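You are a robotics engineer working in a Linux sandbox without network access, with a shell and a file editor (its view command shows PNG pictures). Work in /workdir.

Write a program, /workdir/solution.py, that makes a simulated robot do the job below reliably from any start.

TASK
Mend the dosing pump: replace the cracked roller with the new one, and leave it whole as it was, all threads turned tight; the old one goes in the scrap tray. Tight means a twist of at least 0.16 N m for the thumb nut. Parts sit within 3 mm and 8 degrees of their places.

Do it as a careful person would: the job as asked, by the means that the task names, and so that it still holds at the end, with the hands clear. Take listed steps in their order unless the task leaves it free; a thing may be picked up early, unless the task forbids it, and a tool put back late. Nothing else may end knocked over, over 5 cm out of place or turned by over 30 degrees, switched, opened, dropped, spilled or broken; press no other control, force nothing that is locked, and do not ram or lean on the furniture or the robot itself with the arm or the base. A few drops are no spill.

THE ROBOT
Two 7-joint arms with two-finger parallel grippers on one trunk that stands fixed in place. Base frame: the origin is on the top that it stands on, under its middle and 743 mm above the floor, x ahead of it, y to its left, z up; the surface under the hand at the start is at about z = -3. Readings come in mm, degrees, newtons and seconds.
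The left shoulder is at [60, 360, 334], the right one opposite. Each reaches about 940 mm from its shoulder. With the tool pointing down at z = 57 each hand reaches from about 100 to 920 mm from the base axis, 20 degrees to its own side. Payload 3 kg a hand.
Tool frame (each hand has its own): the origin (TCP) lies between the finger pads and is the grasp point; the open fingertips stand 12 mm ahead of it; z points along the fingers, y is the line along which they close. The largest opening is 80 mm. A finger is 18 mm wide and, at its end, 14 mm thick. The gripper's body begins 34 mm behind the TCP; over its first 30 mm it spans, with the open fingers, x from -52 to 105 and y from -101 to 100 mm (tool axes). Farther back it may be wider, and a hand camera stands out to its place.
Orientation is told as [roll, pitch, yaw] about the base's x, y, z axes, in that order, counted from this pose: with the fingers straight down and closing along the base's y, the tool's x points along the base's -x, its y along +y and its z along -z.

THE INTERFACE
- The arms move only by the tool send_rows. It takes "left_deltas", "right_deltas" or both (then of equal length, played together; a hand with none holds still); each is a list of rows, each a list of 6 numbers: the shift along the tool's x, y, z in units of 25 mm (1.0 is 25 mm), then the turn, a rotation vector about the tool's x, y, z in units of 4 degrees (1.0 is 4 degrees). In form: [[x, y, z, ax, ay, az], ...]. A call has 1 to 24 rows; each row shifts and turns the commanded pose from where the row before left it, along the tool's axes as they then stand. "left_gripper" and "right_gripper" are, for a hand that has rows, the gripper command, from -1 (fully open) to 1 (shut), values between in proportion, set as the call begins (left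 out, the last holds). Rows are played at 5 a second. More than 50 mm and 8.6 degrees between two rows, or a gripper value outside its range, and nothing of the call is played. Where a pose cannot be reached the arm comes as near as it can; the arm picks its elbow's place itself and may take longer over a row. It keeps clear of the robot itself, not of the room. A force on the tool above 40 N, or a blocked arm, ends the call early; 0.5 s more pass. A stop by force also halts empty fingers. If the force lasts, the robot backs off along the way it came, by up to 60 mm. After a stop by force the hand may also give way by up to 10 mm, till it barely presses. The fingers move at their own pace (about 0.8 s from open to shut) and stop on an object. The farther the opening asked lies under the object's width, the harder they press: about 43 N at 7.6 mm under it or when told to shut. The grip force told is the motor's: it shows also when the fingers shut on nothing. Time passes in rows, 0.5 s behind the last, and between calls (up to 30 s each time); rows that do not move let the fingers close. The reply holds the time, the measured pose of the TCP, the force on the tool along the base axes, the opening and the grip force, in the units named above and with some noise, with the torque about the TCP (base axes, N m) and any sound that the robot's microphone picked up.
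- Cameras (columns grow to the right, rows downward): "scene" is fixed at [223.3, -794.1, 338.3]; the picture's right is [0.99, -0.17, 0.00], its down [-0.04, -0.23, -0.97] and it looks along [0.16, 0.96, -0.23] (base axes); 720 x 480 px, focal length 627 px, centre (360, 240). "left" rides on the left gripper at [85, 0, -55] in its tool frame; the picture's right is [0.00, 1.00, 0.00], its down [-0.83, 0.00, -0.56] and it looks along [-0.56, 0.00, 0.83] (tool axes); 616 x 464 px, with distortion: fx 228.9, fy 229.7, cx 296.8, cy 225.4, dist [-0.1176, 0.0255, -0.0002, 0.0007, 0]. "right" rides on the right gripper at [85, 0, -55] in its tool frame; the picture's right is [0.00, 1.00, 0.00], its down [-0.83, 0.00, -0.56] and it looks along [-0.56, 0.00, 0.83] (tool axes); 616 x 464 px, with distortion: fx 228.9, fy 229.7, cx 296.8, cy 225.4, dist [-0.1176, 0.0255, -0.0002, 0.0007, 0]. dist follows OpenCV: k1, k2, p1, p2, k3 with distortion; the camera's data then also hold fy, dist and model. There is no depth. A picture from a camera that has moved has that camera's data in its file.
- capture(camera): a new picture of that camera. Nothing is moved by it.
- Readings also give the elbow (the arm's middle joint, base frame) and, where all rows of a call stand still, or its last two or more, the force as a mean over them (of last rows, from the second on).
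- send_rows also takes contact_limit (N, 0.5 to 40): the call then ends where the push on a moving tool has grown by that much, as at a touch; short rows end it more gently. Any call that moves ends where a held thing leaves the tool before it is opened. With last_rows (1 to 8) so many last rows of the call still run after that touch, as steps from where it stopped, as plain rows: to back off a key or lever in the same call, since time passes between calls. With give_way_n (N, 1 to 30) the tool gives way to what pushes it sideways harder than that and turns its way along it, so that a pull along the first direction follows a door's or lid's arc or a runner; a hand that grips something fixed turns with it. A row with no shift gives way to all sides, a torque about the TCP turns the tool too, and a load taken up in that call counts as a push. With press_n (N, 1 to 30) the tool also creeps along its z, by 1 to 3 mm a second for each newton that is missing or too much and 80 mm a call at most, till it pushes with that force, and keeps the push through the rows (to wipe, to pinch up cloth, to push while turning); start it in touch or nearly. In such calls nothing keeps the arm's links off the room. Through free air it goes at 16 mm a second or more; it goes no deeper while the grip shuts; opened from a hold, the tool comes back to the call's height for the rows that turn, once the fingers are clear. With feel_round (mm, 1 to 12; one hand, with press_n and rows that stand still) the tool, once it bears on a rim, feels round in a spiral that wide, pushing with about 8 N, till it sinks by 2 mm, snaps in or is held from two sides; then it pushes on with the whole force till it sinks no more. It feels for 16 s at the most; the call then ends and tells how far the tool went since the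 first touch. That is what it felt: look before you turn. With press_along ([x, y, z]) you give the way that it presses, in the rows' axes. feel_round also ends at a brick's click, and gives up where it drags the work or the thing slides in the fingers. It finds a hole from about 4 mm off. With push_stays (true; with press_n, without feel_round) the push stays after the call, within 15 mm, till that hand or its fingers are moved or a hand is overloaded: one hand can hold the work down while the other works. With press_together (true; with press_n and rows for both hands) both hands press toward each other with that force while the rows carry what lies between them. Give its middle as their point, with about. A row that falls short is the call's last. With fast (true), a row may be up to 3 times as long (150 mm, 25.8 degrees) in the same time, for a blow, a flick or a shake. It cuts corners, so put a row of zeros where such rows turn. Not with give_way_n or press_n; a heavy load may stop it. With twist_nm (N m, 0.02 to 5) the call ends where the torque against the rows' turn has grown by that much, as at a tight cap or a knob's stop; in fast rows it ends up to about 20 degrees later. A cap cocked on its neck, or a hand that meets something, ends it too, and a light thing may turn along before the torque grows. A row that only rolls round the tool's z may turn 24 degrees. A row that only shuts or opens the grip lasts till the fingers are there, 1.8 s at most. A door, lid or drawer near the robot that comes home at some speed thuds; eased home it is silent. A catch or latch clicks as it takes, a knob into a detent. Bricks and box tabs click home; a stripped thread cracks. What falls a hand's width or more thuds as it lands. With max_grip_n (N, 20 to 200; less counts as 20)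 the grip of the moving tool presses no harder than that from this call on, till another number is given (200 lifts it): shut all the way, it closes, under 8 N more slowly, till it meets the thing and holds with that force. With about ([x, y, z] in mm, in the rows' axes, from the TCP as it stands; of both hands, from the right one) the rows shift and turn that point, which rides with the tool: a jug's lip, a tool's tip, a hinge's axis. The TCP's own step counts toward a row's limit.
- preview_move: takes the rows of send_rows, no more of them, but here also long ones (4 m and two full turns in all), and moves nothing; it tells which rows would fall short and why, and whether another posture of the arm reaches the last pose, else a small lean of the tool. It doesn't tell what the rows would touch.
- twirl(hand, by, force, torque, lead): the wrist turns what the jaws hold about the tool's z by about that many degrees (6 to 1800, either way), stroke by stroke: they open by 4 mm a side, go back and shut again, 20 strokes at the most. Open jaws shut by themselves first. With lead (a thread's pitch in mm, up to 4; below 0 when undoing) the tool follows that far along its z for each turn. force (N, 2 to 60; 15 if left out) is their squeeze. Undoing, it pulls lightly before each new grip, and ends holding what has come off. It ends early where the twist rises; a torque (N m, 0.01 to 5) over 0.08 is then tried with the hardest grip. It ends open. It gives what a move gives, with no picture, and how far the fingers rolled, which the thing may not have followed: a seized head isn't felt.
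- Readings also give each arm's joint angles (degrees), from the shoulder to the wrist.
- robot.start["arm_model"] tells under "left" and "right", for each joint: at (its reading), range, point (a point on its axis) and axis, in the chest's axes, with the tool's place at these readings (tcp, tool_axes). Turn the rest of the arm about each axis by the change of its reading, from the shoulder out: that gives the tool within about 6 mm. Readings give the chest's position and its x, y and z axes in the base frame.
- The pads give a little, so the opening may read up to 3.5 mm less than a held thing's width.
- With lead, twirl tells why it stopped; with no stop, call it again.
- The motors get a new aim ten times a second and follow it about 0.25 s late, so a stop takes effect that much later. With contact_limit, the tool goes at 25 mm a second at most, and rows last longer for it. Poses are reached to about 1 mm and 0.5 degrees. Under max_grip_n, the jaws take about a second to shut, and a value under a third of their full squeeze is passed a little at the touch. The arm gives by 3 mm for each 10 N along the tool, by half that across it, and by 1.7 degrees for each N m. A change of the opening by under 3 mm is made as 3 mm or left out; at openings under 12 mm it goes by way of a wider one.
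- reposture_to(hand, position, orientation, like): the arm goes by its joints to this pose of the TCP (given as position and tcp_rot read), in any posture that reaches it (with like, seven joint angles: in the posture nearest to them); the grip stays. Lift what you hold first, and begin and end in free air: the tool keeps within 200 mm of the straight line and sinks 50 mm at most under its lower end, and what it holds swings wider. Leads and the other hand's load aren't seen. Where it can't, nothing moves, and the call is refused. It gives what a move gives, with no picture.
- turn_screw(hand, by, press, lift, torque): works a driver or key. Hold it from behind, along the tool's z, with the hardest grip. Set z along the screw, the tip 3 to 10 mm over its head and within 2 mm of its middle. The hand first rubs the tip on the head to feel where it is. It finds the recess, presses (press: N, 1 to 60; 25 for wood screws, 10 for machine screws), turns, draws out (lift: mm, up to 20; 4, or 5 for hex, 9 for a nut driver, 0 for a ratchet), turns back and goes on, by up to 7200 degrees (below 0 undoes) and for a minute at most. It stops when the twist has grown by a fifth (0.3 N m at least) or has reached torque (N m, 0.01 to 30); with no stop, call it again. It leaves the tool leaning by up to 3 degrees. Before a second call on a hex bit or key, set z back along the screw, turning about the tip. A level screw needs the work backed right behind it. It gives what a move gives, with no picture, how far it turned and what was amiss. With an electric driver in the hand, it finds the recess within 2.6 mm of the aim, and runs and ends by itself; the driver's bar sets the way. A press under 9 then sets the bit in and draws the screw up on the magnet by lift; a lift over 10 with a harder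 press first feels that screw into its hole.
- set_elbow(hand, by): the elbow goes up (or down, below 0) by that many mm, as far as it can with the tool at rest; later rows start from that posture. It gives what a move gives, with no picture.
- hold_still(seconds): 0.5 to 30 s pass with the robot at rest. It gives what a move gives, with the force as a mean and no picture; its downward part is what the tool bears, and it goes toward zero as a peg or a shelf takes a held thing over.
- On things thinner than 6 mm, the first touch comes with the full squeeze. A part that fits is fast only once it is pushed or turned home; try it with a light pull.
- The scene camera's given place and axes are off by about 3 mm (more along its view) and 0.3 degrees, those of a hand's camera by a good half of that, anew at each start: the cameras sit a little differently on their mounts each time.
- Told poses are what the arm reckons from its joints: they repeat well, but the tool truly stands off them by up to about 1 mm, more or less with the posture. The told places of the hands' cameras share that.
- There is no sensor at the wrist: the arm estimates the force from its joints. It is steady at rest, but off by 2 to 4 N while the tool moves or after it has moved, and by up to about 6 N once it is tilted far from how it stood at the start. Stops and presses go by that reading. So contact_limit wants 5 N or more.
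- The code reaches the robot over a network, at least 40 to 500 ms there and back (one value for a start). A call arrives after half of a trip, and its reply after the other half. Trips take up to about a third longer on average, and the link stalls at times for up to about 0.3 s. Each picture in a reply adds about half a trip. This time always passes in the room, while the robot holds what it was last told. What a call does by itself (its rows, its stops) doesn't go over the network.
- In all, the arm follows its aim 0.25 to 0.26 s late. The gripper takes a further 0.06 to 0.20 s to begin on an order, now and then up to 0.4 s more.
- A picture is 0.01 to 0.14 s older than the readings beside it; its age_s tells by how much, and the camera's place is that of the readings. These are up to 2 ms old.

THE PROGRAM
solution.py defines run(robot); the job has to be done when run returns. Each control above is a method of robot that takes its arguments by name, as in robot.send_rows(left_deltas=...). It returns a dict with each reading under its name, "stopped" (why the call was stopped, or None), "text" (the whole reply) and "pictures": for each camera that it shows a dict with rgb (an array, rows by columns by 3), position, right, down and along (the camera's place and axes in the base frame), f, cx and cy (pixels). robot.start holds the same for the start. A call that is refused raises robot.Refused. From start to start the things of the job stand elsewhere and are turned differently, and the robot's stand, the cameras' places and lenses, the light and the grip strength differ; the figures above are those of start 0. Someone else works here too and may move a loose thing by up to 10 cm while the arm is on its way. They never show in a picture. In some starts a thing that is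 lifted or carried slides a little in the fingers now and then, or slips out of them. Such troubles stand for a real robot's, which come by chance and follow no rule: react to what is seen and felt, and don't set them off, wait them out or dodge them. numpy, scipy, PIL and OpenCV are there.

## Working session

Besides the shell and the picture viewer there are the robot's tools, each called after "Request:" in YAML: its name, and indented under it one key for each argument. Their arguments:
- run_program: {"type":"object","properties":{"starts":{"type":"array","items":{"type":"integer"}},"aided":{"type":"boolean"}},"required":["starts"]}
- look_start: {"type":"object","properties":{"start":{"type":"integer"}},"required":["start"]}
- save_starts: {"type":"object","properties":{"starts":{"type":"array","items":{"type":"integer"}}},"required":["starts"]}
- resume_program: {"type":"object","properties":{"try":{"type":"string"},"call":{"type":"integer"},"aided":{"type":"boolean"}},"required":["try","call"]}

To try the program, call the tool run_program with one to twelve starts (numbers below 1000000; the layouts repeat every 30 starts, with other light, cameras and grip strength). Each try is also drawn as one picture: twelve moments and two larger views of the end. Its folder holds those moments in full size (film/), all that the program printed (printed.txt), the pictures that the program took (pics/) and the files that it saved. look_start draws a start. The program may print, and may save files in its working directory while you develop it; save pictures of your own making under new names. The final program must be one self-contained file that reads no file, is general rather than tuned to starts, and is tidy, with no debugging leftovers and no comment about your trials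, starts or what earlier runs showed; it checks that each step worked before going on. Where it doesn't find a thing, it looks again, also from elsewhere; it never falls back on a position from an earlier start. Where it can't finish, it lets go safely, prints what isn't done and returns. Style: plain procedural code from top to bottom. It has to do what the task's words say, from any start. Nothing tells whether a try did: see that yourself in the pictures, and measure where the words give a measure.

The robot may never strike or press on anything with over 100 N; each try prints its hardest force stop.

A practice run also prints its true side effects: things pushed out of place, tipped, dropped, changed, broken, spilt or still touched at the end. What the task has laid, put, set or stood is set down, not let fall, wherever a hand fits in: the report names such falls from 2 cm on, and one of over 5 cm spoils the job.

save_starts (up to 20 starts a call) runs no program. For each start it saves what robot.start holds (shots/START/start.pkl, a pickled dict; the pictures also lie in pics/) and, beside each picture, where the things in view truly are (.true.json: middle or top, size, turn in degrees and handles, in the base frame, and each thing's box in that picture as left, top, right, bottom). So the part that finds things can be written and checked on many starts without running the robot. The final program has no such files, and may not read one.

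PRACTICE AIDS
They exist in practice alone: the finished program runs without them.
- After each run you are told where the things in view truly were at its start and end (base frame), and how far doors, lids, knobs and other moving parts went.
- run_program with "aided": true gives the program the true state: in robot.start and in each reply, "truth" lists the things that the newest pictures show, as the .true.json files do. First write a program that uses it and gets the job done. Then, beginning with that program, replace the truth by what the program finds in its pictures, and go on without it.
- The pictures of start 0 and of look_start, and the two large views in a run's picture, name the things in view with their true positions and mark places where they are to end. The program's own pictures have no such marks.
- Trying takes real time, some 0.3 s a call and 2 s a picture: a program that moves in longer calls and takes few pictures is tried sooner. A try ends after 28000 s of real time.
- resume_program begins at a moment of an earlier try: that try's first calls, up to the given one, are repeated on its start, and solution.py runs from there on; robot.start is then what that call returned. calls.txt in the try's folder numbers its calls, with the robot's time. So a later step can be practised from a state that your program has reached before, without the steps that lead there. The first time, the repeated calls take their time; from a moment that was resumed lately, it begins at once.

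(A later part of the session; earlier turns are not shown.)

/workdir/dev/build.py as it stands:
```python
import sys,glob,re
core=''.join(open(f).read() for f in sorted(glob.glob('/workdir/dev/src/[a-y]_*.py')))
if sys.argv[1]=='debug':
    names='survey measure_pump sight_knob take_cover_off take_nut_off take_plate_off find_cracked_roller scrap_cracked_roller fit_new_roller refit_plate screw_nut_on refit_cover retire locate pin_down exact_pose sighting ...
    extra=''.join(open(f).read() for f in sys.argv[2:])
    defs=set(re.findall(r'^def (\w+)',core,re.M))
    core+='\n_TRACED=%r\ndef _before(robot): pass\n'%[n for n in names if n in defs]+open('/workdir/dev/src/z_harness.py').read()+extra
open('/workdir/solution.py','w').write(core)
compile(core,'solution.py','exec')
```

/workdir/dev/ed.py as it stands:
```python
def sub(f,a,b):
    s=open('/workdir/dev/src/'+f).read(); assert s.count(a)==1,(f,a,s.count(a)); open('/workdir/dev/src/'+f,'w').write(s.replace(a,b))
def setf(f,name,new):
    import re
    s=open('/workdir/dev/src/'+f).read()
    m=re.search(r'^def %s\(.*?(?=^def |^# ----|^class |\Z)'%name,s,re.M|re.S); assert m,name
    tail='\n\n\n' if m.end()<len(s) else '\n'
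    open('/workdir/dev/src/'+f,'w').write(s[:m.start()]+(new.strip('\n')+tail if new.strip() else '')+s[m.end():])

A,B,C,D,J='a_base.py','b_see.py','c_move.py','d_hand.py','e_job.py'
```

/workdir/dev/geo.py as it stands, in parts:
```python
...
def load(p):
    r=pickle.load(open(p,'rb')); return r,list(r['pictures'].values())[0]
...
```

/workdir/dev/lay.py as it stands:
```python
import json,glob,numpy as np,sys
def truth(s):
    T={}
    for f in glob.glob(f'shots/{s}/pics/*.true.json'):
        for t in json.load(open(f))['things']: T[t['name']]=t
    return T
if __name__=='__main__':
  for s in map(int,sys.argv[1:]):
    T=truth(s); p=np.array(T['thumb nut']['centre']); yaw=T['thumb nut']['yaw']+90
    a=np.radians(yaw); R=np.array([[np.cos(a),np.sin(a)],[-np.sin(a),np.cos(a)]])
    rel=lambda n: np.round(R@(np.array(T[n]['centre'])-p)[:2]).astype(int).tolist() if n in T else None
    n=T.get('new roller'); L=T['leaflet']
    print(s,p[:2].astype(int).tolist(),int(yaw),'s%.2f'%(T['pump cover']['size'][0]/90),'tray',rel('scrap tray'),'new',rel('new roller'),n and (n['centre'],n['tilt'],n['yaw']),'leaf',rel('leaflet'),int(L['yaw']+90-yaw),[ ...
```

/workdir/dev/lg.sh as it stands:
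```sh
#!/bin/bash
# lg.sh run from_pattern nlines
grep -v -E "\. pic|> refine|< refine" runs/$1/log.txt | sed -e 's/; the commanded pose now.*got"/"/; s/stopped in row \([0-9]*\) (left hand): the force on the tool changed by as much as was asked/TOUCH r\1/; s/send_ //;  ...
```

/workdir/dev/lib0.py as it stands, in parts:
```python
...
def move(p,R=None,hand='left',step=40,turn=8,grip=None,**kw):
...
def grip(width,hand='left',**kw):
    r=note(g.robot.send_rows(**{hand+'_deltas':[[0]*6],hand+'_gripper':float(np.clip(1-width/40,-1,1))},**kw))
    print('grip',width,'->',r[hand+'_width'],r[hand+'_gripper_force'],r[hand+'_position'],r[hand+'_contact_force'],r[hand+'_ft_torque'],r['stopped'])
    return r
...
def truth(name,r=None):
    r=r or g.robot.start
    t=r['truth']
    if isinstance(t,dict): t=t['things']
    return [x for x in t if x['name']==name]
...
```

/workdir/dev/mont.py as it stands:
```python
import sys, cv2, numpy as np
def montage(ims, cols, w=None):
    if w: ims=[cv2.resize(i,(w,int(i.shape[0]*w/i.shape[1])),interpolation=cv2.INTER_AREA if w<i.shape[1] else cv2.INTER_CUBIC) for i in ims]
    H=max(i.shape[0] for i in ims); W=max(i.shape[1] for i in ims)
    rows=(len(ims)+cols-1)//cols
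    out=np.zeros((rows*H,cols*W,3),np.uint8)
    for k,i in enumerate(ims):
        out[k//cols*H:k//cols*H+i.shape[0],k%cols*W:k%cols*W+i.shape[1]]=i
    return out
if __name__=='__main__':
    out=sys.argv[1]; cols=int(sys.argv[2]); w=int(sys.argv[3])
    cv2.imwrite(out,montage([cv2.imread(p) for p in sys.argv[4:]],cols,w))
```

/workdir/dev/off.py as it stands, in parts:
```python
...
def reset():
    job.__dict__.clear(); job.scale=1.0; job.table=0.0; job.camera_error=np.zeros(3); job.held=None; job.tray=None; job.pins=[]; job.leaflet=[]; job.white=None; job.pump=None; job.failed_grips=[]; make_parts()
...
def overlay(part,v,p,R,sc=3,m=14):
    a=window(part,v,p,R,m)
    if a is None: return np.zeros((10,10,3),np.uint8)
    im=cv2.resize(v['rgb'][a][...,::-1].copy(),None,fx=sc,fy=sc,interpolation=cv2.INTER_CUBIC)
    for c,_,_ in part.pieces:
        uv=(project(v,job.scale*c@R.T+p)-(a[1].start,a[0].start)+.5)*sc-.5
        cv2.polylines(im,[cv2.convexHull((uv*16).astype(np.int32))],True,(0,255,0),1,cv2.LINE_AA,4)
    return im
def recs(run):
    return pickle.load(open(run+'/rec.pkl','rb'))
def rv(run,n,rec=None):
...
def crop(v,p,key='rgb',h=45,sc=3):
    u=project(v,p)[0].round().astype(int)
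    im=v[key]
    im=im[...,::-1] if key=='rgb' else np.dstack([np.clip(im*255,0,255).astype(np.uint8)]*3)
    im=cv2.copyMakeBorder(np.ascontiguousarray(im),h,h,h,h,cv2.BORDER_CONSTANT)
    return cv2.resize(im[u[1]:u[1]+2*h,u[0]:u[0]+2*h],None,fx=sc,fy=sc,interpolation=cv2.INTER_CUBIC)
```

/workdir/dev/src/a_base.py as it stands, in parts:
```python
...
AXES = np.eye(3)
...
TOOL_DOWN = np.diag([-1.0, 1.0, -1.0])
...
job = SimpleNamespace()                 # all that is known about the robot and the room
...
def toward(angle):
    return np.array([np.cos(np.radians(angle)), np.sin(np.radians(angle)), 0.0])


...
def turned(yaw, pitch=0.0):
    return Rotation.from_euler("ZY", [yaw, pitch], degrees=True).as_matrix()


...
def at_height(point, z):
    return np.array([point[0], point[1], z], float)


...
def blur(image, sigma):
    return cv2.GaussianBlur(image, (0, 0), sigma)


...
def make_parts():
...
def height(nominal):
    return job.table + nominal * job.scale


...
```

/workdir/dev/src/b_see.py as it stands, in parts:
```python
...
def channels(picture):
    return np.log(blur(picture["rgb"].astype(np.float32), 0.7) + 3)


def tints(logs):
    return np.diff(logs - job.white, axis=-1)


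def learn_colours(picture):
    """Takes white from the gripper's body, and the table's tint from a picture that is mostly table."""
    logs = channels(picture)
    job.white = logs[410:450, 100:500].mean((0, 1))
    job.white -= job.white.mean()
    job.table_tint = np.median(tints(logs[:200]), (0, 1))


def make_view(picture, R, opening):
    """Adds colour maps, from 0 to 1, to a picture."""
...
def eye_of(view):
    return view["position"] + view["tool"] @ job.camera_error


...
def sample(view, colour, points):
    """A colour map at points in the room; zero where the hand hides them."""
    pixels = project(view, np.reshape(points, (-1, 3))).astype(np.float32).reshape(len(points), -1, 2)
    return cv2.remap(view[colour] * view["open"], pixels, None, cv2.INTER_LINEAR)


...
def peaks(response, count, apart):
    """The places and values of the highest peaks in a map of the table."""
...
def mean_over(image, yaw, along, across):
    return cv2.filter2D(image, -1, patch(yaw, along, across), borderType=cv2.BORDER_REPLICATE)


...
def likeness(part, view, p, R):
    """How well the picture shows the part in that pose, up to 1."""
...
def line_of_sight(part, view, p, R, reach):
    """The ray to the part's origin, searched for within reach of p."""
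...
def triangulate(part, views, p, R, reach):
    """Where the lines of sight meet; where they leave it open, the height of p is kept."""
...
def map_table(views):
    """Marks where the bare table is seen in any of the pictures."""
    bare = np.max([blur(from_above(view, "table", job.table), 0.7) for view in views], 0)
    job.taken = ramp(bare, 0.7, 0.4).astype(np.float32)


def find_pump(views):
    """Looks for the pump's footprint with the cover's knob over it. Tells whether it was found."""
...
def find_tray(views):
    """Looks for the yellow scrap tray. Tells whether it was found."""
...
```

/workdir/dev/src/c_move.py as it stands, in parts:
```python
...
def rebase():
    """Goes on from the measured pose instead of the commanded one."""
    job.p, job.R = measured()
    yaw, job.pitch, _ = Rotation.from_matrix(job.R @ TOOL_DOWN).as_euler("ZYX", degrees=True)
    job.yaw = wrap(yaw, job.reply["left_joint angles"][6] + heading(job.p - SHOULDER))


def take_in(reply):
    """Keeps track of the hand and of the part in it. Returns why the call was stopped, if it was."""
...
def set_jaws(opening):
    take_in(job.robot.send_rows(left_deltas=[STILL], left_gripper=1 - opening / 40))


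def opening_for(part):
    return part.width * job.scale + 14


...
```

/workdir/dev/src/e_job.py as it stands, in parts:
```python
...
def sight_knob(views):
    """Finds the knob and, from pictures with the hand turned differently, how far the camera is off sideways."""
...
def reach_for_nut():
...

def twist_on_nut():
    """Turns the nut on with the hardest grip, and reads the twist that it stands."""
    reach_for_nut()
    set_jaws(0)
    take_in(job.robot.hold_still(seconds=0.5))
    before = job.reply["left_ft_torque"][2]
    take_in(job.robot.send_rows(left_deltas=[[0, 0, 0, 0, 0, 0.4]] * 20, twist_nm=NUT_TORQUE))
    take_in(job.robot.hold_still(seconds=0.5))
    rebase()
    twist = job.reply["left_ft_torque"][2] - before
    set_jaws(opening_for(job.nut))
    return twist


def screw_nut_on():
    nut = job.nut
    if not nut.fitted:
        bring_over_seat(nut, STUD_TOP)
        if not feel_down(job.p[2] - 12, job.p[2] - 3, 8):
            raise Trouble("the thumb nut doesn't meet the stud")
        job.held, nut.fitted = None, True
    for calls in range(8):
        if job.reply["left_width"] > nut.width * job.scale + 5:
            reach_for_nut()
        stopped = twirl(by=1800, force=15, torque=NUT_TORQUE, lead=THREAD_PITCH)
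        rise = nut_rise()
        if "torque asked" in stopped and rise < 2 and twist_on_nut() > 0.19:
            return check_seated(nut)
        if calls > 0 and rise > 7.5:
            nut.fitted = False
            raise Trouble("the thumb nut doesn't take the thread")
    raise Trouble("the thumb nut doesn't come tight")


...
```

```bash
cd /workdir/dev && rmdir runs/017_start2 runs && ln -s ../runs runs && ln -s ../shots shots && ./lg.sh 025_start6 "> screw_nut_on" 200 1 330 | grep -A32 -m1 "twirl" | sed -e "s/{'by.*'lead': 1.25}//"
```

```text
. 298 619s twirl 0 {'hand': 'left', 'by': 1800, 'force': 15, 'torque': 0.25, 'lead': 1.25} [332.3, 104.9, 93.8] [0.3, 0.7, 79.6] q[-50.0, 40.0, 80.0] F [-0.0, 2.0, -0.0] w 41.8  ['fingers rolled: 1180.0', 'strokes: 7'] 
> nut_rise 
< nut_rise 3.07 
. 300 620s 1  [332.1, 104.7, 93.8] [0.1, 0.0, 79.6] q[-50.0, 40.0, 80.0] F [-0.0, 1.0, -0.0] w 41.8   
. 301 687s twirl 0 {'hand': 'left', 'by': 1800, 'force': 15, 'torque': 0.25, 'lead': 1.25} [332.4, 104.7, 90.6] [0.0, 0.8, -112.7] q[-29.0, 10.0, 65.0] F [0.0, 2.0, -1.0] w 41.9  ['fingers rolled: 724.0', 'strokes: 7', 'stopped: the twist at the wrist rose to the torque asked for'] 
> nut_rise 
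< nut_rise 0.61 
> twist_on_nut 
. 303 688s 1  [332.4, 105.0, 90.5] [-0.1, 0.1, -112.6] q[-30.0, 11.0, 65.0] F [-0.0, 1.0, -1.0] w 41.9   
. 304 689s 1  [330.9, 104.6, 91.5] [-0.1, 0.1, -112.7] q[-30.0, 10.0, 66.0] F [1.0, 2.0, -0.0] w 41.9   
. 305 690s 1  [332.8, 104.4, 91.4] [0.2, -0.3, -112.7] q[-30.0, 10.0, 66.0] F [-0.0, 1.0, 1.0] w 41.9   
. 306 691s 1  [332.3, 104.6, 91.3] [-0.1, 0.1, -112.6] q[-30.0, 10.0, 66.0] F [1.0, 1.0, 0.0] w 41.9   
. 307 693s 1 {'g': 1.0} [332.3, 104.5, 91.3] [-0.1, 0.1, -112.7] q[-30.0, 10.0, 66.0] F [1.0, 1.0, 1.0] w 26.6   
. 308 694s hold_ 0 {'seconds': 0.5} [332.3, 104.5, 91.3] [0.0, 0.1, -112.7] q[-30.0, 10.0, 66.0] F [1.0, 1.0, 1.0] w 26.6 T0.05  
. 309 695s 20 {'twist_nm': 0.25} [332.3, 104.4, 91.5] [0.0, 0.1, -113.0] q[-30.0, 10.0, 66.0] F [0.0, 0.0, 1.0] w 26.6 T-0.18 ['stopped in row 2 (left hand): the torque grew by the amount asked; the commanded pose is now the measured one'] 
. 310 696s hold_ 0 {'seconds': 0.5} [332.3, 104.4, 91.5] [0.0, 0.1, -113.0] q[-30.0, 10.0, 66.0] F [0.0, 0.0, 1.0] w 26.5 T-0.02  
. 311 697s 1 {'g': np.float64(-0.009454545454545382)} [332.3, 104.4, 91.4] [0.0, 0.1, -113.0] q[-30.0, 10.0, 66.0] F [-0.0, -0.0, 1.0] w 40.5   
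< twist_on_nut -0.07 
. 312 698s 1  [332.3, 104.4, 91.5] [0.0, 0.1, -113.0] q[-30.0, 10.0, 66.0] F [-0.0, -0.0, 0.0] w 40.5   
. 313 710s twirl 0 {'hand': 'left', 'by': 1800, 'force': 15, 'torque': 0.25, 'lead': 1.25} [332.2, 104.1, 91.5] [0.0, 0.0, -114.3] q[-30.0, 10.0, 66.0] F [2.0, 2.0, 1.0] w 41.9  ['fingers rolled: 2.0', 'strokes: 2', 'stopped: the twist at the wrist rose to the torque asked for'] 
> nut_rise 
< nut_rise 0.36 
> twist_on_nut 
. 315 712s 1  [331.7, 104.9, 90.5] [0.0, 0.0, -114.3] q[-30.0, 10.0, 66.0] F [2.0, 2.0, 1.0] w 41.9   
. 316 713s 1  [332.0, 104.9, 90.6] [0.0, 0.0, -114.3] q[-30.0, 10.0, 66.0] F [2.0, 2.0, 1.0] w 41.9   
. 317 714s 1 {'g': 1.0} [332.2, 104.8, 90.6] [0.1, 0.0, -114.3] q[-30.0, 10.0, 66.0] F [3.0, 1.0, 1.0] w 26.7   
. 318 715s hold_ 0 {'seconds': 0.5} [332.2, 104.8, 90.7] [0.1, 0.0, -114.2] q[-30.0, 10.0, 66.0] F [3.0, 1.0, 1.0] w 26.7 T-0.15  
. 319 716s 20 {'twist_nm': 0.25} [332.2, 104.9, 90.7] [0.0, 0.0, -114.4] q[-30.0, 11.0, 66.0] F [2.0, 1.0, 0.0] w 26.7 T-0.16 ['stopped in row 2 (left hand): the torque grew by the amount asked; the commanded pose is now the measured one'] 
. 320 718s hold_ 0 {'seconds': 0.5} [332.2, 104.9, 90.7] [0.0, 0.0, -114.4] q[-30.0, 11.0, 66.0] F [2.0, 1.0, 1.0] w 26.7 T-0.14  
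. 321 719s 1 {'g': np.float64(-0.009454545454545382)} [332.2, 104.9, 90.6] [0.0, 0.0, -114.3] q[-30.0, 11.0, 66.0] F [2.0, 1.0, 1.0] w 40.7   
< twist_on_nut 0.01 
. 322 720s 1  [332.2, 104.9, 90.6] [0.0, 0.0, -114.3] q[-30.0, 11.0, 66.0] F [2.0, 1.0, 0.0] w 40.7   
. 323 732s twirl 0 {'hand': 'left', 'by': 1800, 'force': 15, 'torque': 0.25, 'lead': 1.25} [332.2, 104.8, 90.5] [0.0, 0.1, -117.2] q[-30.0, 11.0, 66.0] F [0.0, 1.0, -1.0] w 42.2  ['fingers rolled: 2.0', 'strokes: 2', 'stopped: the twist at the wrist rose to the torque asked for'] 
```

```bash
cd /workdir/dev && python - <<'E'
import pickle,numpy as np
for s in (6,2,15):
    rec=pickle.load(open(f'runs/025_start{s}/rec.pkl','rb'))
    free=[r['left_ft_torque'][2] for n,r in rec[:250] if n=='send_rows']
    print(s,'free std',np.std(free).round(3),np.abs(free).max(), np.round(free[40:70],2).tolist())
    seq=[(n,r) for n,r in rec if n in('send_rows','hold_still','twirl')]
    out=[]
    for i,(n,r) in enumerate(seq):
        if 'torque grew' in r['text'] or (n=='send_rows' and seq[i-1][0]=='hold_still' and seq[i+1][0]=='hold_still'):
            out.append(([x[1]['left_ft_torque'][2] for x in seq[i-3:i+3]], round(r['left_tcp_rot'][2]-seq[i-1][1]['left_tcp_rot'][2],1), (r['stopped'] or '')[:18]))
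    for o in out[:7]: print('  ',o)
    ny=[]
    for n,r in rec:
        for t in r.get('truth') or []:
            if t['name']=='thumb nut' and (not ny or ny[-1]!=t['yaw']): ny.append(t['yaw'])
    print('  nut yaw',ny[-12:])
E
cat runs/025_start6/calls.txt | tail -3
```

```text
6 free std 0.098 0.27 [0.12, 0.13, 0.07, 0.26, 0.2, -0.02, 0.27, 0.05, 0.14, 0.01, 0.02, 0.15, 0.04, 0.0, 0.08, 0.11, 0.16, 0.06, 0.04, -0.04, -0.06, 0.14, -0.14, 0.02, -0.02, -0.03, 0.12, 0.03, 0.02, 0.03]
   ([0.04, 0.02, 0.05, -0.18, -0.02, -0.05], -0.3, 'stopped in row 2 (')
   ([-0.16, -0.16, -0.15, -0.16, -0.14, -0.16], -0.2, 'stopped in row 2 (')
   ([0.19, 0.07, 0.06, -0.1, -0.13, -0.02], -0.2, 'stopped in row 2 (')
   ([-0.23, -0.07, -0.06, 0.01, 0.0, 0.07], -0.3, 'stopped in row 2 (')
   ([-0.06, 0.05, 0.07, 0.13, 0.11, 0.14], -0.2, 'stopped in row 2 (')
   ([0.14, 0.15, 0.15, -0.01, 0.04, 0.11], -0.4, 'stopped in row 2 (')
   ([0.07, 0.1, 0.08, 0.03, 0.04, 0.1], -0.2, 'stopped in row 2 (')
  nut yaw [-97.0, 125.0, -55.0, 166.0, 165.0, -105.0, 154.0, 143.0]
2 free std 0.093 0.33 [0.15, 0.03, 0.06, 0.09, -0.02, 0.13, 0.06, 0.05, 0.12, 0.08, 0.11, 0.16, 0.15, 0.09, 0.13, 0.14, 0.08, 0.07, -0.01, 0.02, 0.14, 0.05, 0.16, -0.02, 0.16, 0.08, 0.08, 0.0, 0.03, 0.01]
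   ([-0.07, -0.07, -0.07, -0.25, -0.28, -0.08], -0.8, 'stopped in row 2 (')
   ([0.08, 0.1, 0.1, -0.07, 0.03, 0.03], -0.3, 'stopped in row 2 (')
   ([0.09, 0.06, 0.05, -0.05, -0.05, 0.06], -1.1, 'stopped in row 3 (')
   ([0.1, 0.14, 0.15, -0.08, -0.01, -0.01], -0.2, 'stopped in row 2 (')
   ([0.09, 0.06, 0.06, 0.03, 0.02, 0.21], -0.4, 'stopped in row 2 (')
   ([-0.01, 0.04, 0.06, -0.05, -0.03, 0.06], -0.5, 'stopped in row 2 (')
   ([0.11, 0.11, 0.12, 0.18, 0.18, 0.19], -0.2, 'stopped in row 2 (')
  nut yaw [-105.0, -106.0, 145.0, -36.0, 96.0, 98.0, 97.0, 96.0, 97.0, 96.0, 97.0, 96.0]
15 free std 0.086 0.26 [0.02, 0.0, -0.1, -0.07, 0.01, -0.06, -0.16, -0.26, -0.26, -0.11, -0.01, -0.05, -0.13, -0.01, -0.01, -0.1, -0.01, -0.06, -0.11, -0.11, -0.11, -0.07, -0.05, -0.09, -0.1, 0.06, -0.12, -0.05, 0.0, -0.15]
   ([-0.1, -0.1, -0.1, -0.43, -0.41, -0.19], -0.8, 'stopped in row 2 (')
   ([-0.2, -0.16, -0.15, -0.25, -0.27, -0.13], -0.9, 'stopped in row 2 (')
   ([-0.15, -0.15, -0.14, -0.17, -0.16, -0.11], -0.4, 'stopped in row 2 (')
   ([-0.15, -0.06, -0.06, -0.03, -0.04, -0.05], -0.1, 'stopped in row 2 (')
   ([0.07, 0.09, 0.11, 0.03, 0.02, 0.05], -0.2, 'stopped in row 2 (')
   ([-0.15, -0.09, -0.09, -0.15, -0.17, -0.09], -0.2, 'stopped in row 2 (')
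   ([0.03, 0.0, 0.04, 0.03, 0.04, 0.01], -0.1, 'stopped in row 2 (')
  nut yaw [-55.0, -65.0, -55.0, 114.0, 75.0, 14.0, 153.0, 109.0, 108.0, 103.0, 104.0, 103.0]
876 1873.8 s send_rows
877 1875.8 s send_rows
878 1877.3 s send_rows
```

```bash
cd /workdir/dev && grep -n "twirl" runs/025_start6/calls.txt | sed -n 1,8p; grep -E "^> (screw_nut_on|refit_plate)|> check_seated" runs/025_start6/log.txt | head -5; cat > /tmp/extra.py <<'E'

def _resumed(robot):
    job.__dict__.update(robot=robot, reply=robot.hold_still(seconds=0.5), yaw=0.0, held=None, tangled=False, failed_grips=[],
                        white=np.zeros(3), table_tint=np.ones(2), camera_error=np.zeros(3), scale=0.95, table=0.0, pump=None, pins=[], leaflet=[], tray=None)
    make_parts(); rebase()
    def ny():
        robot.capture(camera='left'); return _T['thumb nut']['yaw']
    print('nut',ny())
    for a in [0.5,1,1,2,2,3,3,4,6,6,10,10,20,-2,-3,-4,-4,-4,-4,-6,-6,-10,4,4,4,4,4,4,4,4,4,4,4,4]:
        set_jaws(0); y0=job.reply['left_tcp_rot'][2]; g=job.reply['left_gripper_force']
        n=int(np.ceil(abs(a)))
        take_in(robot.send_rows(left_deltas=[[0,0,0,0,0,a/n/4]]*n)); t0=job.reply['left_ft_torque'][2]; h='heard' in job.reply['text']
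        take_in(robot.hold_still(seconds=0.5)); t1=job.reply['left_ft_torque'][2]; y1=job.reply['left_tcp_rot'][2]
        set_jaws(40); t2=job.reply['left_ft_torque'][2]; y2=job.reply['left_tcp_rot'][2]
        print(a,'|%.1f %.1f|'%(y0-y1,y0-y2),'T %.2f %.2f'%(t2-t0,t2-t1),ny(),'HEARD' if h else '')
    print(g)
E
python build.py debug /tmp/extra.py
```

```text
75:75 178.7 s twirl
79:79 252.7 s twirl
307:307 618.6 s twirl
310:310 686.8 s twirl
322:322 710.5 s twirl
332:332 732.0 s twirl
344:344 757.4 s twirl
356:356 782.4 s twirl
    > check_seated new roller @220
> refit_plate @227
    > check_seated rotor plate @268
> screw_nut_on @275
> screw_nut_on @385
```

Request:
resume_program:
  try: "025_start6"
  call: 310
  aided: true

```text
start 6: the program ran to its end; ended at 688 s after 1 calls; force stops 0; side effects: none; picture: runs/026_start6/film.png
truly, at the start (base frame, mm): new roller middle [274.0, 348.0, 3.0], turned -98.0 degrees; pump roller middle [339.0, 89.0, 53.0], turned -97.0 degrees; pump roller middle [342.0, 119.0, 53.0], turned -97.0 degrees; rotor plate middle [327.0, 105.0, 71.0], turned -97.0 degrees; thumb nut middle [332.0, 105.0, 84.0], turned -97.0 degrees; pump cover middle [332.0, 105.0, 77.0], turned -97.0 degrees; cracked roller middle [314.0, 107.0, 53.0], turned -97.0 degrees; scrap top [298.0, -173.0, -4.0], turned -100.0 degrees; leaflet middle [544.0, -25.0, 127.0], turned -111.0 degrees
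truly, at the end (base frame, mm): new roller middle [314.0, 107.0, 53.0], turned -106.0 degrees; pump roller middle [339.0, 89.0, 53.0], turned -97.0 degrees; pump roller middle [342.0, 119.0, 53.0], turned -97.0 degrees; rotor plate middle [328.0, 105.0, 71.0], turned -97.0 degrees; thumb nut middle [332.0, 105.0, 84.0], turned 143.0 degrees; pump cover middle [205.0, 17.0, 30.0], turned -127.0 degrees; cracked roller middle [302.0, -173.0, 7.0], turned -90.0 degrees; scrap top [298.0, -173.0, -4.0], turned -100.0 degrees; leaflet middle [544.0, -25.0, 127.0], turned -111.0 degrees; scrap tray middle [298.0, -173.0, 6.0], turned -100.0 degrees
Traceback (most recent call last):
  File "solution.py", line 1536, in run
    _resumed(proxy) if _resumed else _run(proxy)
    ~~~~~~~~^^^^^^^
  File "solution.py", line 1545, in _resumed
    job.__dict__.update(robot=robot, reply=robot.hold_still(seconds=0.5), yaw=0.0, held=None, tangled=False, failed_grips=[],
                                           ~~~~~~~~~~~~~~~~^^^^^^^^^^^^^
  File "solution.py", line 1493, in call
    if job.held and r.get('truth') and any(t['name'] == _NAMES.get(job.held.name, job.held.name) for t in r['truth']):
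       ^^^^^^^^
AttributeError: 'types.SimpleNamespace' object has no attribute 'held'

clock 688.0 cpu 1
```

```bash
cd /workdir/dev && sed -i 's/^def _resumed(robot):/def _resumed(robot):\n    job.held=None/' /tmp/extra.py && python build.py debug /tmp/extra.py
```

```text
(no output)
```

Request:
resume_program:
  try: "025_start6"
  call: 310
  aided: true

```text
start 6: the program ran to its end; ended at 880 s after 172 calls; force stops 0; side effects: none; picture: runs/027_start6/film.png
truly, at the start (base frame, mm): new roller middle [274.0, 348.0, 3.0], turned -98.0 degrees; pump roller middle [339.0, 89.0, 53.0], turned -97.0 degrees; pump roller middle [342.0, 119.0, 53.0], turned -97.0 degrees; rotor plate middle [327.0, 105.0, 71.0], turned -97.0 degrees; thumb nut middle [332.0, 105.0, 84.0], turned -97.0 degrees; pump cover middle [332.0, 105.0, 77.0], turned -97.0 degrees; cracked roller middle [314.0, 107.0, 53.0], turned -97.0 degrees; scrap top [298.0, -173.0, -4.0], turned -100.0 degrees; leaflet middle [544.0, -25.0, 127.0], turned -111.0 degrees
truly, at the end (base frame, mm): new roller middle [314.0, 107.0, 53.0], turned -106.0 degrees; pump roller middle [339.0, 89.0, 53.0], turned -97.0 degrees; pump roller middle [342.0, 119.0, 53.0], turned -97.0 degrees; rotor plate middle [328.0, 105.0, 71.0], turned -97.0 degrees; thumb nut middle [332.0, 105.0, 84.0], turned 143.0 degrees; pump cover middle [205.0, 17.0, 30.0], turned -127.0 degrees; cracked roller middle [302.0, -173.0, 7.0], turned -90.0 degrees; scrap top [298.0, -173.0, -4.0], turned -100.0 degrees; leaflet middle [544.0, -25.0, 127.0], turned -111.0 degrees; scrap tray middle [298.0, -173.0, 6.0], turned -100.0 degrees
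nut 143.0
0.5 |0.0 0.5| T -0.25 -0.29 143.0 
1 |0.3 0.9| T -0.46 -0.39 143.0 
1 |0.2 1.2| T -0.59 -0.55 143.0 
2 |1.0 2.0| T -0.61 -0.61 143.0 
2 |1.2 2.2| T -0.41 -0.42 143.0 
3 |2.1 2.6| T -0.46 -0.36 143.0 
3 |2.8 3.3| T -0.33 -0.31 143.0 
4 |3.3 3.8| T -0.26 -0.25 143.0 
6 |5.6 6.1| T -0.15 -0.14 143.0 
6 |5.6 6.1| T -0.20 -0.12 143.0 
10 |9.1 10.2| T -0.42 -0.37 143.0 
10 |9.2 9.7| T -0.23 -0.22 143.0 
20 |-340.8 -340.0| T -0.55 -0.52 143.0 
-2 |358.2 358.2| T 0.21 0.15 143.0 
-3 |-3.0 -3.1| T 0.09 0.05 143.0 
-4 |-3.8 -3.7| T 0.28 0.26 143.0 
-4 |-3.7 -4.2| T 0.15 0.15 147.0 
-4 |-3.8 -4.3| T 0.24 0.22 150.0 
-4 |-3.4 -3.9| T 0.20 0.18 154.0 
-6 |-5.5 -6.0| T 0.09 0.07 159.0 
-6 |-5.5 -6.0| T 0.22 0.21 165.0 
-10 |-9.8 -9.8| T 0.00 0.00 175.0 
4 |3.6 4.0| T -0.03 -0.02 171.0 
4 |3.9 3.9| T -0.05 -0.04 168.0 
4 |3.8 3.9| T -0.13 -0.08 164.0 
4 |3.8 4.3| T -0.19 -0.12 160.0 
4 |3.4 3.9| T -0.12 -0.09 157.0 
4 |3.4 4.0| T -0.20 -0.21 153.0 
4 |3.4 3.9| T -0.21 -0.19 150.0 
4 |3.5 4.0| T -0.28 -0.25 147.0 
4 |3.6 4.1| T -0.30 -0.23 143.0 
4 |3.3 4.3| T -0.52 -0.49 143.0 
4 |-357.0 -356.1| T -0.53 -0.49 143.0 
4 |3.4 3.9| T -0.34 -0.29 143.0 
37.7
clock 879.5 cpu 1
```

```bash
cd /workdir/dev && cat > /tmp/p2.py <<'E'
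exec(open('ed.py').read())
setf(J,'twist_on_nut','''def twist_on_nut():
    """Turns the nut on with the hardest grip. The twist that it stands is what the reading drops by on letting go."""
    reach_for_nut()
    set_jaws(0)
    move(job.p, job.yaw - 6)
    move(job.p, job.yaw - 6)
    take_in(job.robot.hold_still(seconds=0.5))
    loaded = job.reply["left_ft_torque"][2]
    set_jaws(opening_for(job.nut))
    return loaded - job.reply["left_ft_torque"][2]
''')
sub(J,"and twist_on_nut() > 0.19:","and any(twist_on_nut() > 0.2 for _ in range(4)):")
E
python /tmp/p2.py; ./lg.sh 025_start18 "> survey" 16 1 250; ./lg.sh 025_start10 "> measure_pump" 40 1 200 | grep -B9 -m1 TROUBLE;  ./lg.sh 025_start2 "> survey" 2000 1 200 | grep -B7 -m3 TROUBLE
```

```text
> survey @1
. 2 7s 7  [399.8, 199.6, 386.3] [0.2, 20.0, 0.3]  F [1.0, 4.0, -0.0] w 80.0   
. 3 8s 2  [400.0, 200.0, 344.4] [0.0, 20.0, 0.3]  F [1.0, 2.0, 0.0] w 80.0   
. 5 11s 6  [519.6, 49.2, 344.1] [0.2, 20.0, 0.3]  F [-0.0, -0.0, 0.0] w 80.0   
. 7 13s 6  [399.4, -100.3, 344.7] [0.1, 19.9, 0.0]  F [1.0, 1.0, -0.0] w 80.0   
. 9 15s 5  [289.6, 30.4, 345.0] [-0.3, 19.9, -0.1]  F [-0.0, 0.0, -1.0] w 80.0   
. 11 18s 13  [329.0, 380.0, 345.1] [-0.2, 19.9, -0.2]  F [0.0, 1.0, -1.0] w 80.0   
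. 13 21s 7  [539.5, 329.3, 344.5] [0.0, 20.1, -0.1]  F [0.0, 1.0, -0.0] w 80.0   
. 15 25s 11  [580.2, 0.5, 345.3] [0.0, 20.0, -0.1]  F [0.0, 2.0, -2.0] w 80.0   
. 17 27s 8  [552.4, -162.1, 344.3] [0.0, 19.9, -0.2]  F [1.0, 2.0, -1.0] w 80.0  ['left hand out of reach, approached as far as the arm can: row 6 (row 6: the arm is stretched; short by 25.0 mm and 0.0 degrees)'] 
!! TROUBLE the arm falls short of its aim
> draw_back @17
. 18 29s 6  [550.2, -161.4, 353.7] [-0.2, 19.8, -0.1]  F [0.0, 1.0, -1.0] w 80.0  ['left hand out of reach, approached as far as the arm can: row 3 (row 3: the arm is stretched; short by 6.0 mm and 0.0 degrees)'] 
> survey @18
. 19 33s 13  [399.3, 199.7, 354.4] [-0.2, 20.1, -0.1]  F [0.0, -0.0, -2.0] w 80.0   
. 20 34s 1  [399.6, 199.8, 345.3] [-0.1, 20.3, 0.0]  F [0.0, -0.0, -0.0] w 80.0   
. 15 30s 22  [360.4, -29.1, 184.7] [0.1, 0.1, -159.9]  F [2.0, -1.0, 2.0] w 50.0   
. 16 31s 1  [360.2, -30.0, 151.5] [0.1, 0.1, -159.9]  F [2.0, -0.0, 1.0] w 50.0   
. 18 37s 22  [360.5, -29.2, 151.3] [0.1, -0.2, 0.0]  F [-0.0, 0.0, 1.0] w 50.0   
> sight_knob [view,view,view] 
> touch [365.7, -27.1, 103.8] 
. 20 40s 1  [365.8, -27.0, 151.2] [0.1, -0.1, -0.2]  F [0.0, -2.0, 2.0] w 50.0   
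. 21 41s 1  [366.0, -27.1, 132.2] [0.1, -0.2, -0.2]  F [1.0, -1.0, 2.0] w 50.0   
. 22 42s 1  [365.8, -27.1, 127.7] [0.1, -0.1, -0.3]  F [1.0, -2.0, 2.0] w 50.0   
. 23 45s 11 {'cl': 6.0} [365.3, -27.5, 106.8] [0.0, -0.1, -0.3]  F [0.0, -1.0, 4.0] w 49.9   
!! TROUBLE the fingers don't find a surface where it was seen
> pick_up rotor plate @281
. 273 561s 1 {'g': np.float64(0.16731818181818192)} [381.8, 131.9, 51.7] [-0.2, 15.4, -19.4]  F [-1.0, -0.0, -0.0] w 34.3   
> choose_grip rotor plate 
< choose_grip [[0.0, 0.0, 1.0],[[318.1, 154.7, 13.4],-95.68,0]] 
. 274 564s 11  [318.3, 154.7, 51.9] [-0.4, -0.2, -95.6]  F [-1.0, 0.0, 0.0] w 34.3   
. 275 565s 1  [317.8, 154.7, 50.5] [-0.4, -0.1, -95.5]  F [-1.0, -0.0, -0.0] w 34.3   
. 276 566s 1  [317.8, 154.9, 42.3] [-0.5, -0.1, -95.5]  F [-1.0, -0.0, -2.0] w 34.3   
!! TROUBLE the arm is held off its aim
!! TROUBLE the arm is held off its aim
!! TROUBLE the arm is held off its aim
```

```bash
cd /workdir/dev && ./lg.sh 025_start2 "> refit_plate" 100 2 200 | grep -B16 -m1 TROUBLE; ./lg.sh 025_start2 "> refit_plate" 100 3 200 | grep -A8 -m1 "< still_there"; grep -h -E "< (survey|measure_pump|touch)" runs/025_start*/log.txt; python - <<'E'
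exec(open('off.py').read())
reset(); run='runs/025_start18'; rec=recs(run)
views=[rv(run,n,rec) for n in (1,2,3,4)]
map_table(views)
print(find_pump(views), find_tray(views))
yaws = np.arange(-30, 31, 3)
fits = np.array([2.3 * mean_over(job.taken, yaw, (-58, 58), (-86, 86)) - 2.3 * mean_over(job.taken, yaw, (-80, 80), (-108, 108)) for yaw in yaws])
for place, value in peaks(fits.max(0), 3, 80):
    p = triangulate(job.cover, views, at_height(place, height(job.cover.seat_height)), AXES, 20)
    print(place,value,p,[round(likeness(job.cover, view, p, AXES),2) for view in views])
ims=[v['rgb'][...,::-1] for v in views[2:]]
reset(); run='runs/025_start10'; rec=recs(run)
views=[rv(run,n,rec) for n in (5,6,7)]
cv2.imwrite('m.png',montage(ims+[cv2.resize(np.hstack([crop(v,np.array([363,-27,107]),h=60,sc=2) for v in views]),None,fx=.85,fy=.85), cv2.resize(np.hstack([crop(v,np.array([363,-27,107]),'dark',h=60,sc=2) for v in views]),None,fx=.85,fy=.85)],2))
E
```

```text
. 284 576s 2  [381.5, 132.2, 93.7] [-0.1, 14.7, -19.5]  F [-1.0, -1.0, -0.0] w 34.3   
. 285 577s 1  [382.0, 131.9, 63.3] [0.1, 14.8, -19.4]  F [1.0, 0.0, 0.0] w 34.3   
> exact_pose rotor plate [view,view,view] [318.1, 154.7, 2.5] -4.60 14 
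< exact_pose [[318.2, 154.6, 2.4],R(t0.3 y24.2),[0.76,0.84,0.89]] 
< pin_down True EST rotor plate [318.2, 154.6, 2.5] err [0.9, -1.1, 0.5] truetilt 0
> pick_up rotor plate @296
. 287 579s 1 {'g': np.float64(0.16731818181818192)} [381.9, 131.8, 63.6] [0.0, 14.8, -19.4]  F [1.0, 0.0, 0.0] w 34.3   
> choose_grip rotor plate 
< choose_grip [[0.0, 0.0, 1.0],[[318.2, 154.6, 13.4],-95.83,0]] 
. 288 582s 11  [318.2, 154.3, 63.3] [0.0, 0.0, -96.4]  F [-0.0, 0.0, -1.0] w 34.3   
. 289 583s 1  [318.6, 154.1, 55.3] [0.0, 0.1, -96.1]  F [-1.0, -0.0, -0.0] w 34.3   
. 290 584s 1  [317.9, 154.2, 47.7] [0.0, 0.1, -96.1]  F [-0.0, -1.0, -0.0] w 34.3   
. 291 584s 1  [318.0, 154.3, 47.8] [0.0, 0.1, -96.1]  F [-0.0, -1.0, -0.0] w 34.3   
> still_there rotor plate 
< still_there True 
. 293 588s 12 {'cl': 7} [317.2, 155.0, 16.1] [-0.7, -0.4, -96.2]  F [1.0, 0.0, 5.0] w 34.3  ["TOUCH r12"] 
!! TROUBLE the fingers have met something on the way to the rotor plate
< still_there True 
. 310 608s 12 {'cl': 7} [318.4, 155.2, 14.3] [-0.2, -0.2, -35.8]  F [-0.0, -0.0, -0.0] w 34.3   
. 311 609s 1  [318.4, 155.2, 14.4] [-0.2, -0.2, -35.8]  F [-0.0, -0.0, -0.0] w 34.3   
. 312 609s 1  [318.1, 154.1, 13.3] [0.2, 0.4, -35.8]  F [-0.0, -0.0, -1.0] w 34.3   
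. 313 610s 1  [318.4, 155.3, 13.5] [-0.2, -0.2, -35.8]  F [-0.0, -0.0, -0.0] w 34.3   
. 314 611s 1  [317.9, 154.1, 13.2] [0.2, -0.1, -35.8]  F [-0.0, 0.0, -0.0] w 34.3   
. 315 612s 1 {'g': 1.0} [317.9, 154.0, 13.3] [0.2, -0.1, -35.8]  F [0.0, 0.0, -0.0] w 19.7   
> seen_in_hand 
< seen_in_hand 0.25 
< survey None EST cover [360.5, -29.4, 109.4] err [-2.5, -2.4, 3.4] truetilt 0 scale 1.000 table -12.6 cam [0.0, 0.0, 0.0]
  < touch 95.00 
  < touch -8.50 
< measure_pump None EST cover [362.7, -27.5, 106.3] err [-0.3, -0.5, -0.1] truetilt 0 scale 0.941 table -8.5 cam [-1.7, 1.1, 1.0]
< survey None EST cover [274.5, 116.1, 113.8] err [0.5, -1.9, 2.8] truetilt 0 scale 1.000 table -8.2 cam [0.0, 0.0, 0.0]
  < touch 99.50 
  < touch -4.10 
< measure_pump None EST cover [274.4, 117.9, 110.8] err [0.4, -0.1, -0.5] truetilt 0 scale 0.942 table -4.1 cam [0.7, 0.9, 0.7]
< survey None EST cover [314.7, 59.4, 118.8] err [-2.3, 0.4, 1.8] truetilt 0 scale 1.000 table -3.2 cam [0.0, 0.0, 0.0]
  < touch 104.80 
  < touch -5.80 
< measure_pump None EST cover [317.2, 59.2, 116.9] err [0.2, 0.2, -0.1] truetilt 0 scale 1.005 table -5.8 cam [-3.4, 0.3, 2.0]
< survey None EST cover [310.4, 23.5, 106.5] err [1.4, -1.5, -3.5] truetilt 0 scale 1.000 table -15.5 cam [0.0, 0.0, 0.0]
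  < touch 99.00 
  < touch -4.60 
< measure_pump None EST cover [308.8, 25.0, 110.3] err [-0.2, 0.0, -0.0] truetilt 0 scale 0.942 table -4.6 cam [3.6, 0.5, -3.7]
< survey None EST cover [331.6, 105.2, 112.8] err [-0.4, 0.2, 4.8] truetilt 0 scale 1.000 table -9.2 cam [0.0, 0.0, 0.0]
  < touch 97.40 
  < touch -6.60 
< measure_pump None EST cover [332.0, 104.5, 108.7] err [0.0, -0.5, 0.4] truetilt 0 scale 0.945 table -6.6 cam [0.3, -0.9, 1.3]
False True
[ 282. -166.    0.] 0.6697708964347839 [ 289.28839738 -159.929912    117.33535303] [0.03, 0.01, -0.12, -0.08]
[  99. -361.    0.] 0.597335696220398 [  99. -361.  122.] [0.0, 0.0, 0.0, 0.0]
[ 96. 344.   0.] 0.5643802881240845 [109.37085945 331.91556418 121.99568783] [0.0, 0.0, 0.0, 0.08]
```

View /workdir/dev/m.png

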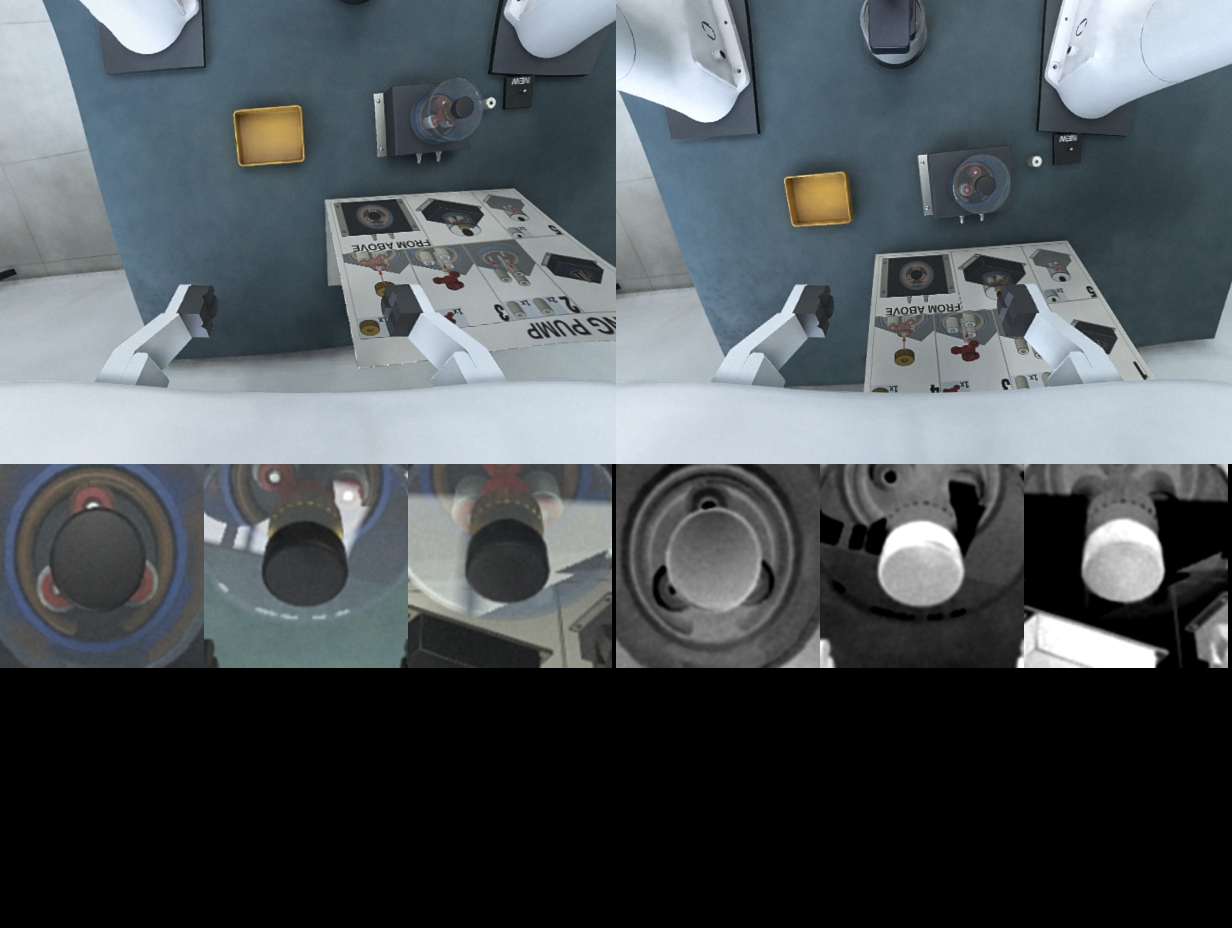

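```bash
cd /workdir/dev && python - <<'E'
exec(open('off.py').read())
reset(); run='runs/025_start18'; rec=recs(run)
views=[rv(run,n,rec) for n in (1,2,3,4)]
map_table(views)
im1=(job.taken*255).astype(np.uint8)
reset(); run='runs/025_start10'; rec=recs(run)
views=[rv(run,n,rec) for n in (5,6,7)]
job.cover.p=np.array([360.5,-29.4,109.4]); job.scale=1
for v in views:
    ray=line_of_sight(job.cover,v,job.cover.p,AXES,12); d=np.array([363,-27,106.4])-eye_of(v); print('miss',(d-ray*(d@ray)).round(1))
sight_knob(views); print(job.cover.p,job.camera_error,job.scale,[round(likeness(job.cover,v,job.cover.p,AXES),2) for v in views])
ims=[overlay(job.cover,v,job.cover.p,AXES,2,0) for v in views]
job.scale=.941; job.camera_error=np.array([-1.7,1.1,1.0]); p=np.array([362.7,-27.5,106.3]); print([round(likeness(job.cover,v,p,AXES),2) for v in views])
cv2.imwrite('m.png',montage([np.dstack([im1]*3)]+ims,4))
E
```

```text
miss [ 3.4  1.4 -0. ]
miss [ 0.6 -0.7 -0.3]
miss [-1.8  1.8 -1.6]
[365.72547904 -27.09316019 114.4628091 ] [-4.43504686  1.48258119  0.        ] 0.8889591710673916 [0.48, 0.7, 0.07]
[0.43, 0.73, 0.68]
```

View /workdir/dev/m.png

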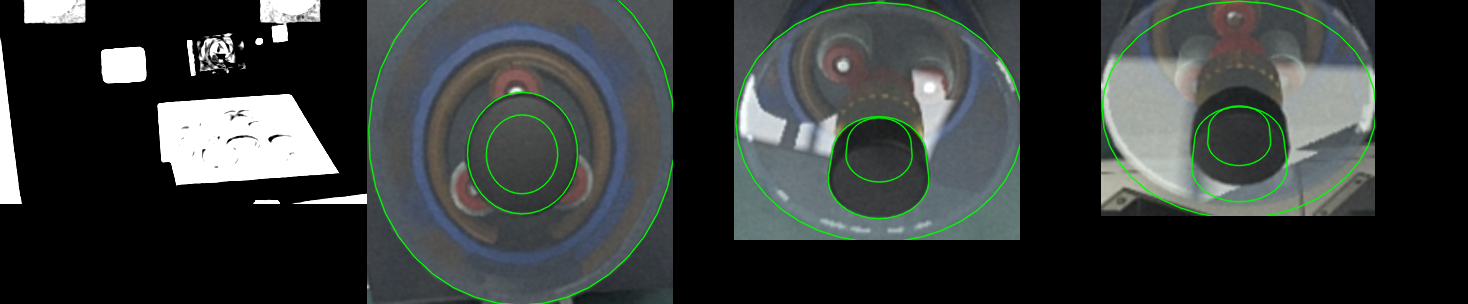

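```bash
cd /workdir/dev && ls shots | tr '\n' ' '; ls shots/0 shots/0/pics; cat > t15.py <<'E'
exec(open('off.py').read())
import os
def start_views(s):
    st=pickle.load(open(f'shots/{s}/start.pkl','rb')); pic=st['pictures']['left']; reset(); learn_colours(pic)
    R=Rotation.from_euler('xyz',st['left_tcp_rot'],degrees=True).as_matrix()@TOOL_DOWN
    return make_view(pic,R,80)
if __name__=='__main__':
  for s in sorted(map(int,os.listdir('shots'))):
    v=start_views(s); T=truth(s); c=np.array(T['thumb nut']['centre']); yaw=T['thumb nut']['yaw']+90; sc=T['pump cover']['size'][0]/90
    table=c[2]-95.5*sc; t=blur(tints(channels(v)),0.8); v['t0']=t[...,0].copy(); v['t1']=t[...,1].copy()
    pts=np.array([[c[0],c[1],table+49.5*sc]+turned(yaw)@[x,y,0] for x in np.linspace(-45,45,8) for y in (56,60,64)])[None]
    box=[np.median(sample(v,k,pts)) for k in ('t0','t1','light','table')]
    pts=np.array([[c[0],c[1],table+60*sc]+39*sc*toward(a) for a in range(20,100,5)])[None]
    ring=[np.median(sample(v,k,pts)) for k in ('t0','t1')]
    print(s,job.table_tint.round(2),'box',np.round(box,2),'ring',np.round(ring,2))
E
python t15.py
```

```text
0 1 10 11 12 13 14 15 16 17 18 19 2 20 21 22 23 24 25 26 27 28 29 3 30 31 32 33 34 35 36 37 38 39 4 5 6 7 8 9 shots/0:
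pics
start.pkl

shots/0/pics:
000_left.json
000_left.png
000_left.true.json
000_right.json
000_right.png
000_right.true.json
000_scene.json
000_scene.png
000_scene.true.json
0 [ 0.14 -0.03] box [ 0.01  0.02 -0.02  0.  ] ring [0.06 0.1 ]
1 [ 0.15 -0.05] box [0.   0.02 0.05 0.  ] ring [0.08 0.18]
2 [ 0.2  -0.06] box [0. 0. 0. 0.] ring [0. 0.]
3 [ 0.24 -0.09] box [ 0.01  0.05 -0.01  0.  ] ring [0.16 0.21]
4 [ 0.16 -0.02] box [ 0.02  0.07 -0.19  0.  ] ring [0.1 0.2]
5 [ 0.22 -0.08] box [0.01 0.02 0.   0.  ] ring [0.08 0.11]
6 [ 0.18 -0.09] box [ 0.02  0.05 -0.24  0.  ] ring [0.16 0.27]
7 [ 0.23 -0.06] box [0. 0. 0. 0.] ring [0.15 0.17]
8 [0.13 0.01] box [ 0.    0.04 -0.1   0.  ] ring [0.2  0.25]
9 [ 0.15 -0.01] box [0.   0.01 0.   0.  ] ring [0.15 0.24]
10 [0.15 0.02] box [0. 0. 0. 0.] ring [0. 0.]
11 [ 0.19 -0.05] box [ 0.03  0.05 -0.03  0.  ] ring [0.07 0.07]
12 [0.14 0.03] box [0.01 0.04 0.11 0.  ] ring [0.2  0.24]
13 [ 0.16 -0.1 ] box [-0.    0.03  0.01  0.  ] ring [0.15 0.23]
14 [ 0.14 -0.03] box [ 0.    0.03 -0.06  0.  ] ring [0.2 0.3]
15 [0.16 0.01] box [0. 0. 0. 0.] ring [0. 0.]
16 [ 0.16 -0.04] box [0. 0. 0. 0.] ring [0. 0.]
17 [ 0.18 -0.03] box [0.01 0.05 0.04 0.  ] ring [0.2  0.25]
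18 [0.13 0.03] box [0.03 0.02 0.   0.19] ring [0.2  0.19]
19 [ 0.13 -0.05] box [0.01 0.04 0.09 0.  ] ring [0.03 0.12]
20 [ 0.16 -0.  ] box [ 0.    0.03 -0.06  0.  ] ring [0.21 0.2 ]
21 [ 0.17 -0.02] box [0. 0. 0. 0.] ring [0.13 0.29]
22 [0.15 0.02] box [ 0.    0.01 -0.06  0.  ] ring [0.15 0.24]
23 [ 0.21 -0.01] box [0. 0. 0. 0.] ring [0. 0.]
24 [0.17 0.04] box [ 0.03  0.05 -0.19  0.09] ring [0.17 0.25]
25 [ 0.12 -0.08] box [0. 0. 0. 0.] ring [0. 0.]
26 [ 0.18 -0.03] box [0. 0. 0. 0.] ring [0.12 0.13]
27 [ 0.17 -0.06] box [0.01 0.04 0.   0.  ] ring [0.13 0.17]
28 [0.2  0.06] box [0. 0. 0. 0.] ring [0. 0.]
29 [ 0.23 -0.04] box [0. 0. 0. 0.] ring [0. 0.]
30 [0.14 0.02] box [ 0.    0.03 -0.3   0.  ] ring [0.17 0.19]
31 [0.24 0.05] box [ 0.01  0.06 -0.38  0.  ] ring [0.09 0.22]
32 [ 0.1  -0.03] box [0. 0. 0. 0.] ring [0. 0.]
33 [ 0.17 -0.02] box [0. 0. 0. 0.] ring [0. 0.]
34 [ 0.15 -0.01] box [0. 0. 0. 0.] ring [0. 0.]
35 [ 0.17 -0.09] box [-0.01  0.01 -0.01  0.  ] ring [0.08 0.09]
36 [ 0.18 -0.05] box [ 0.03  0.03 -0.04  0.  ] ring [0.16 0.19]
37 [0.14 0.04] box [0. 0. 0. 0.] ring [0. 0.]
38 [ 0.23 -0.09] box [ 0.03  0.05 -0.16  0.  ] ring [0.2  0.24]
39 [ 0.25 -0.09] box [0. 0. 0. 0.] ring [0. 0.]
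```

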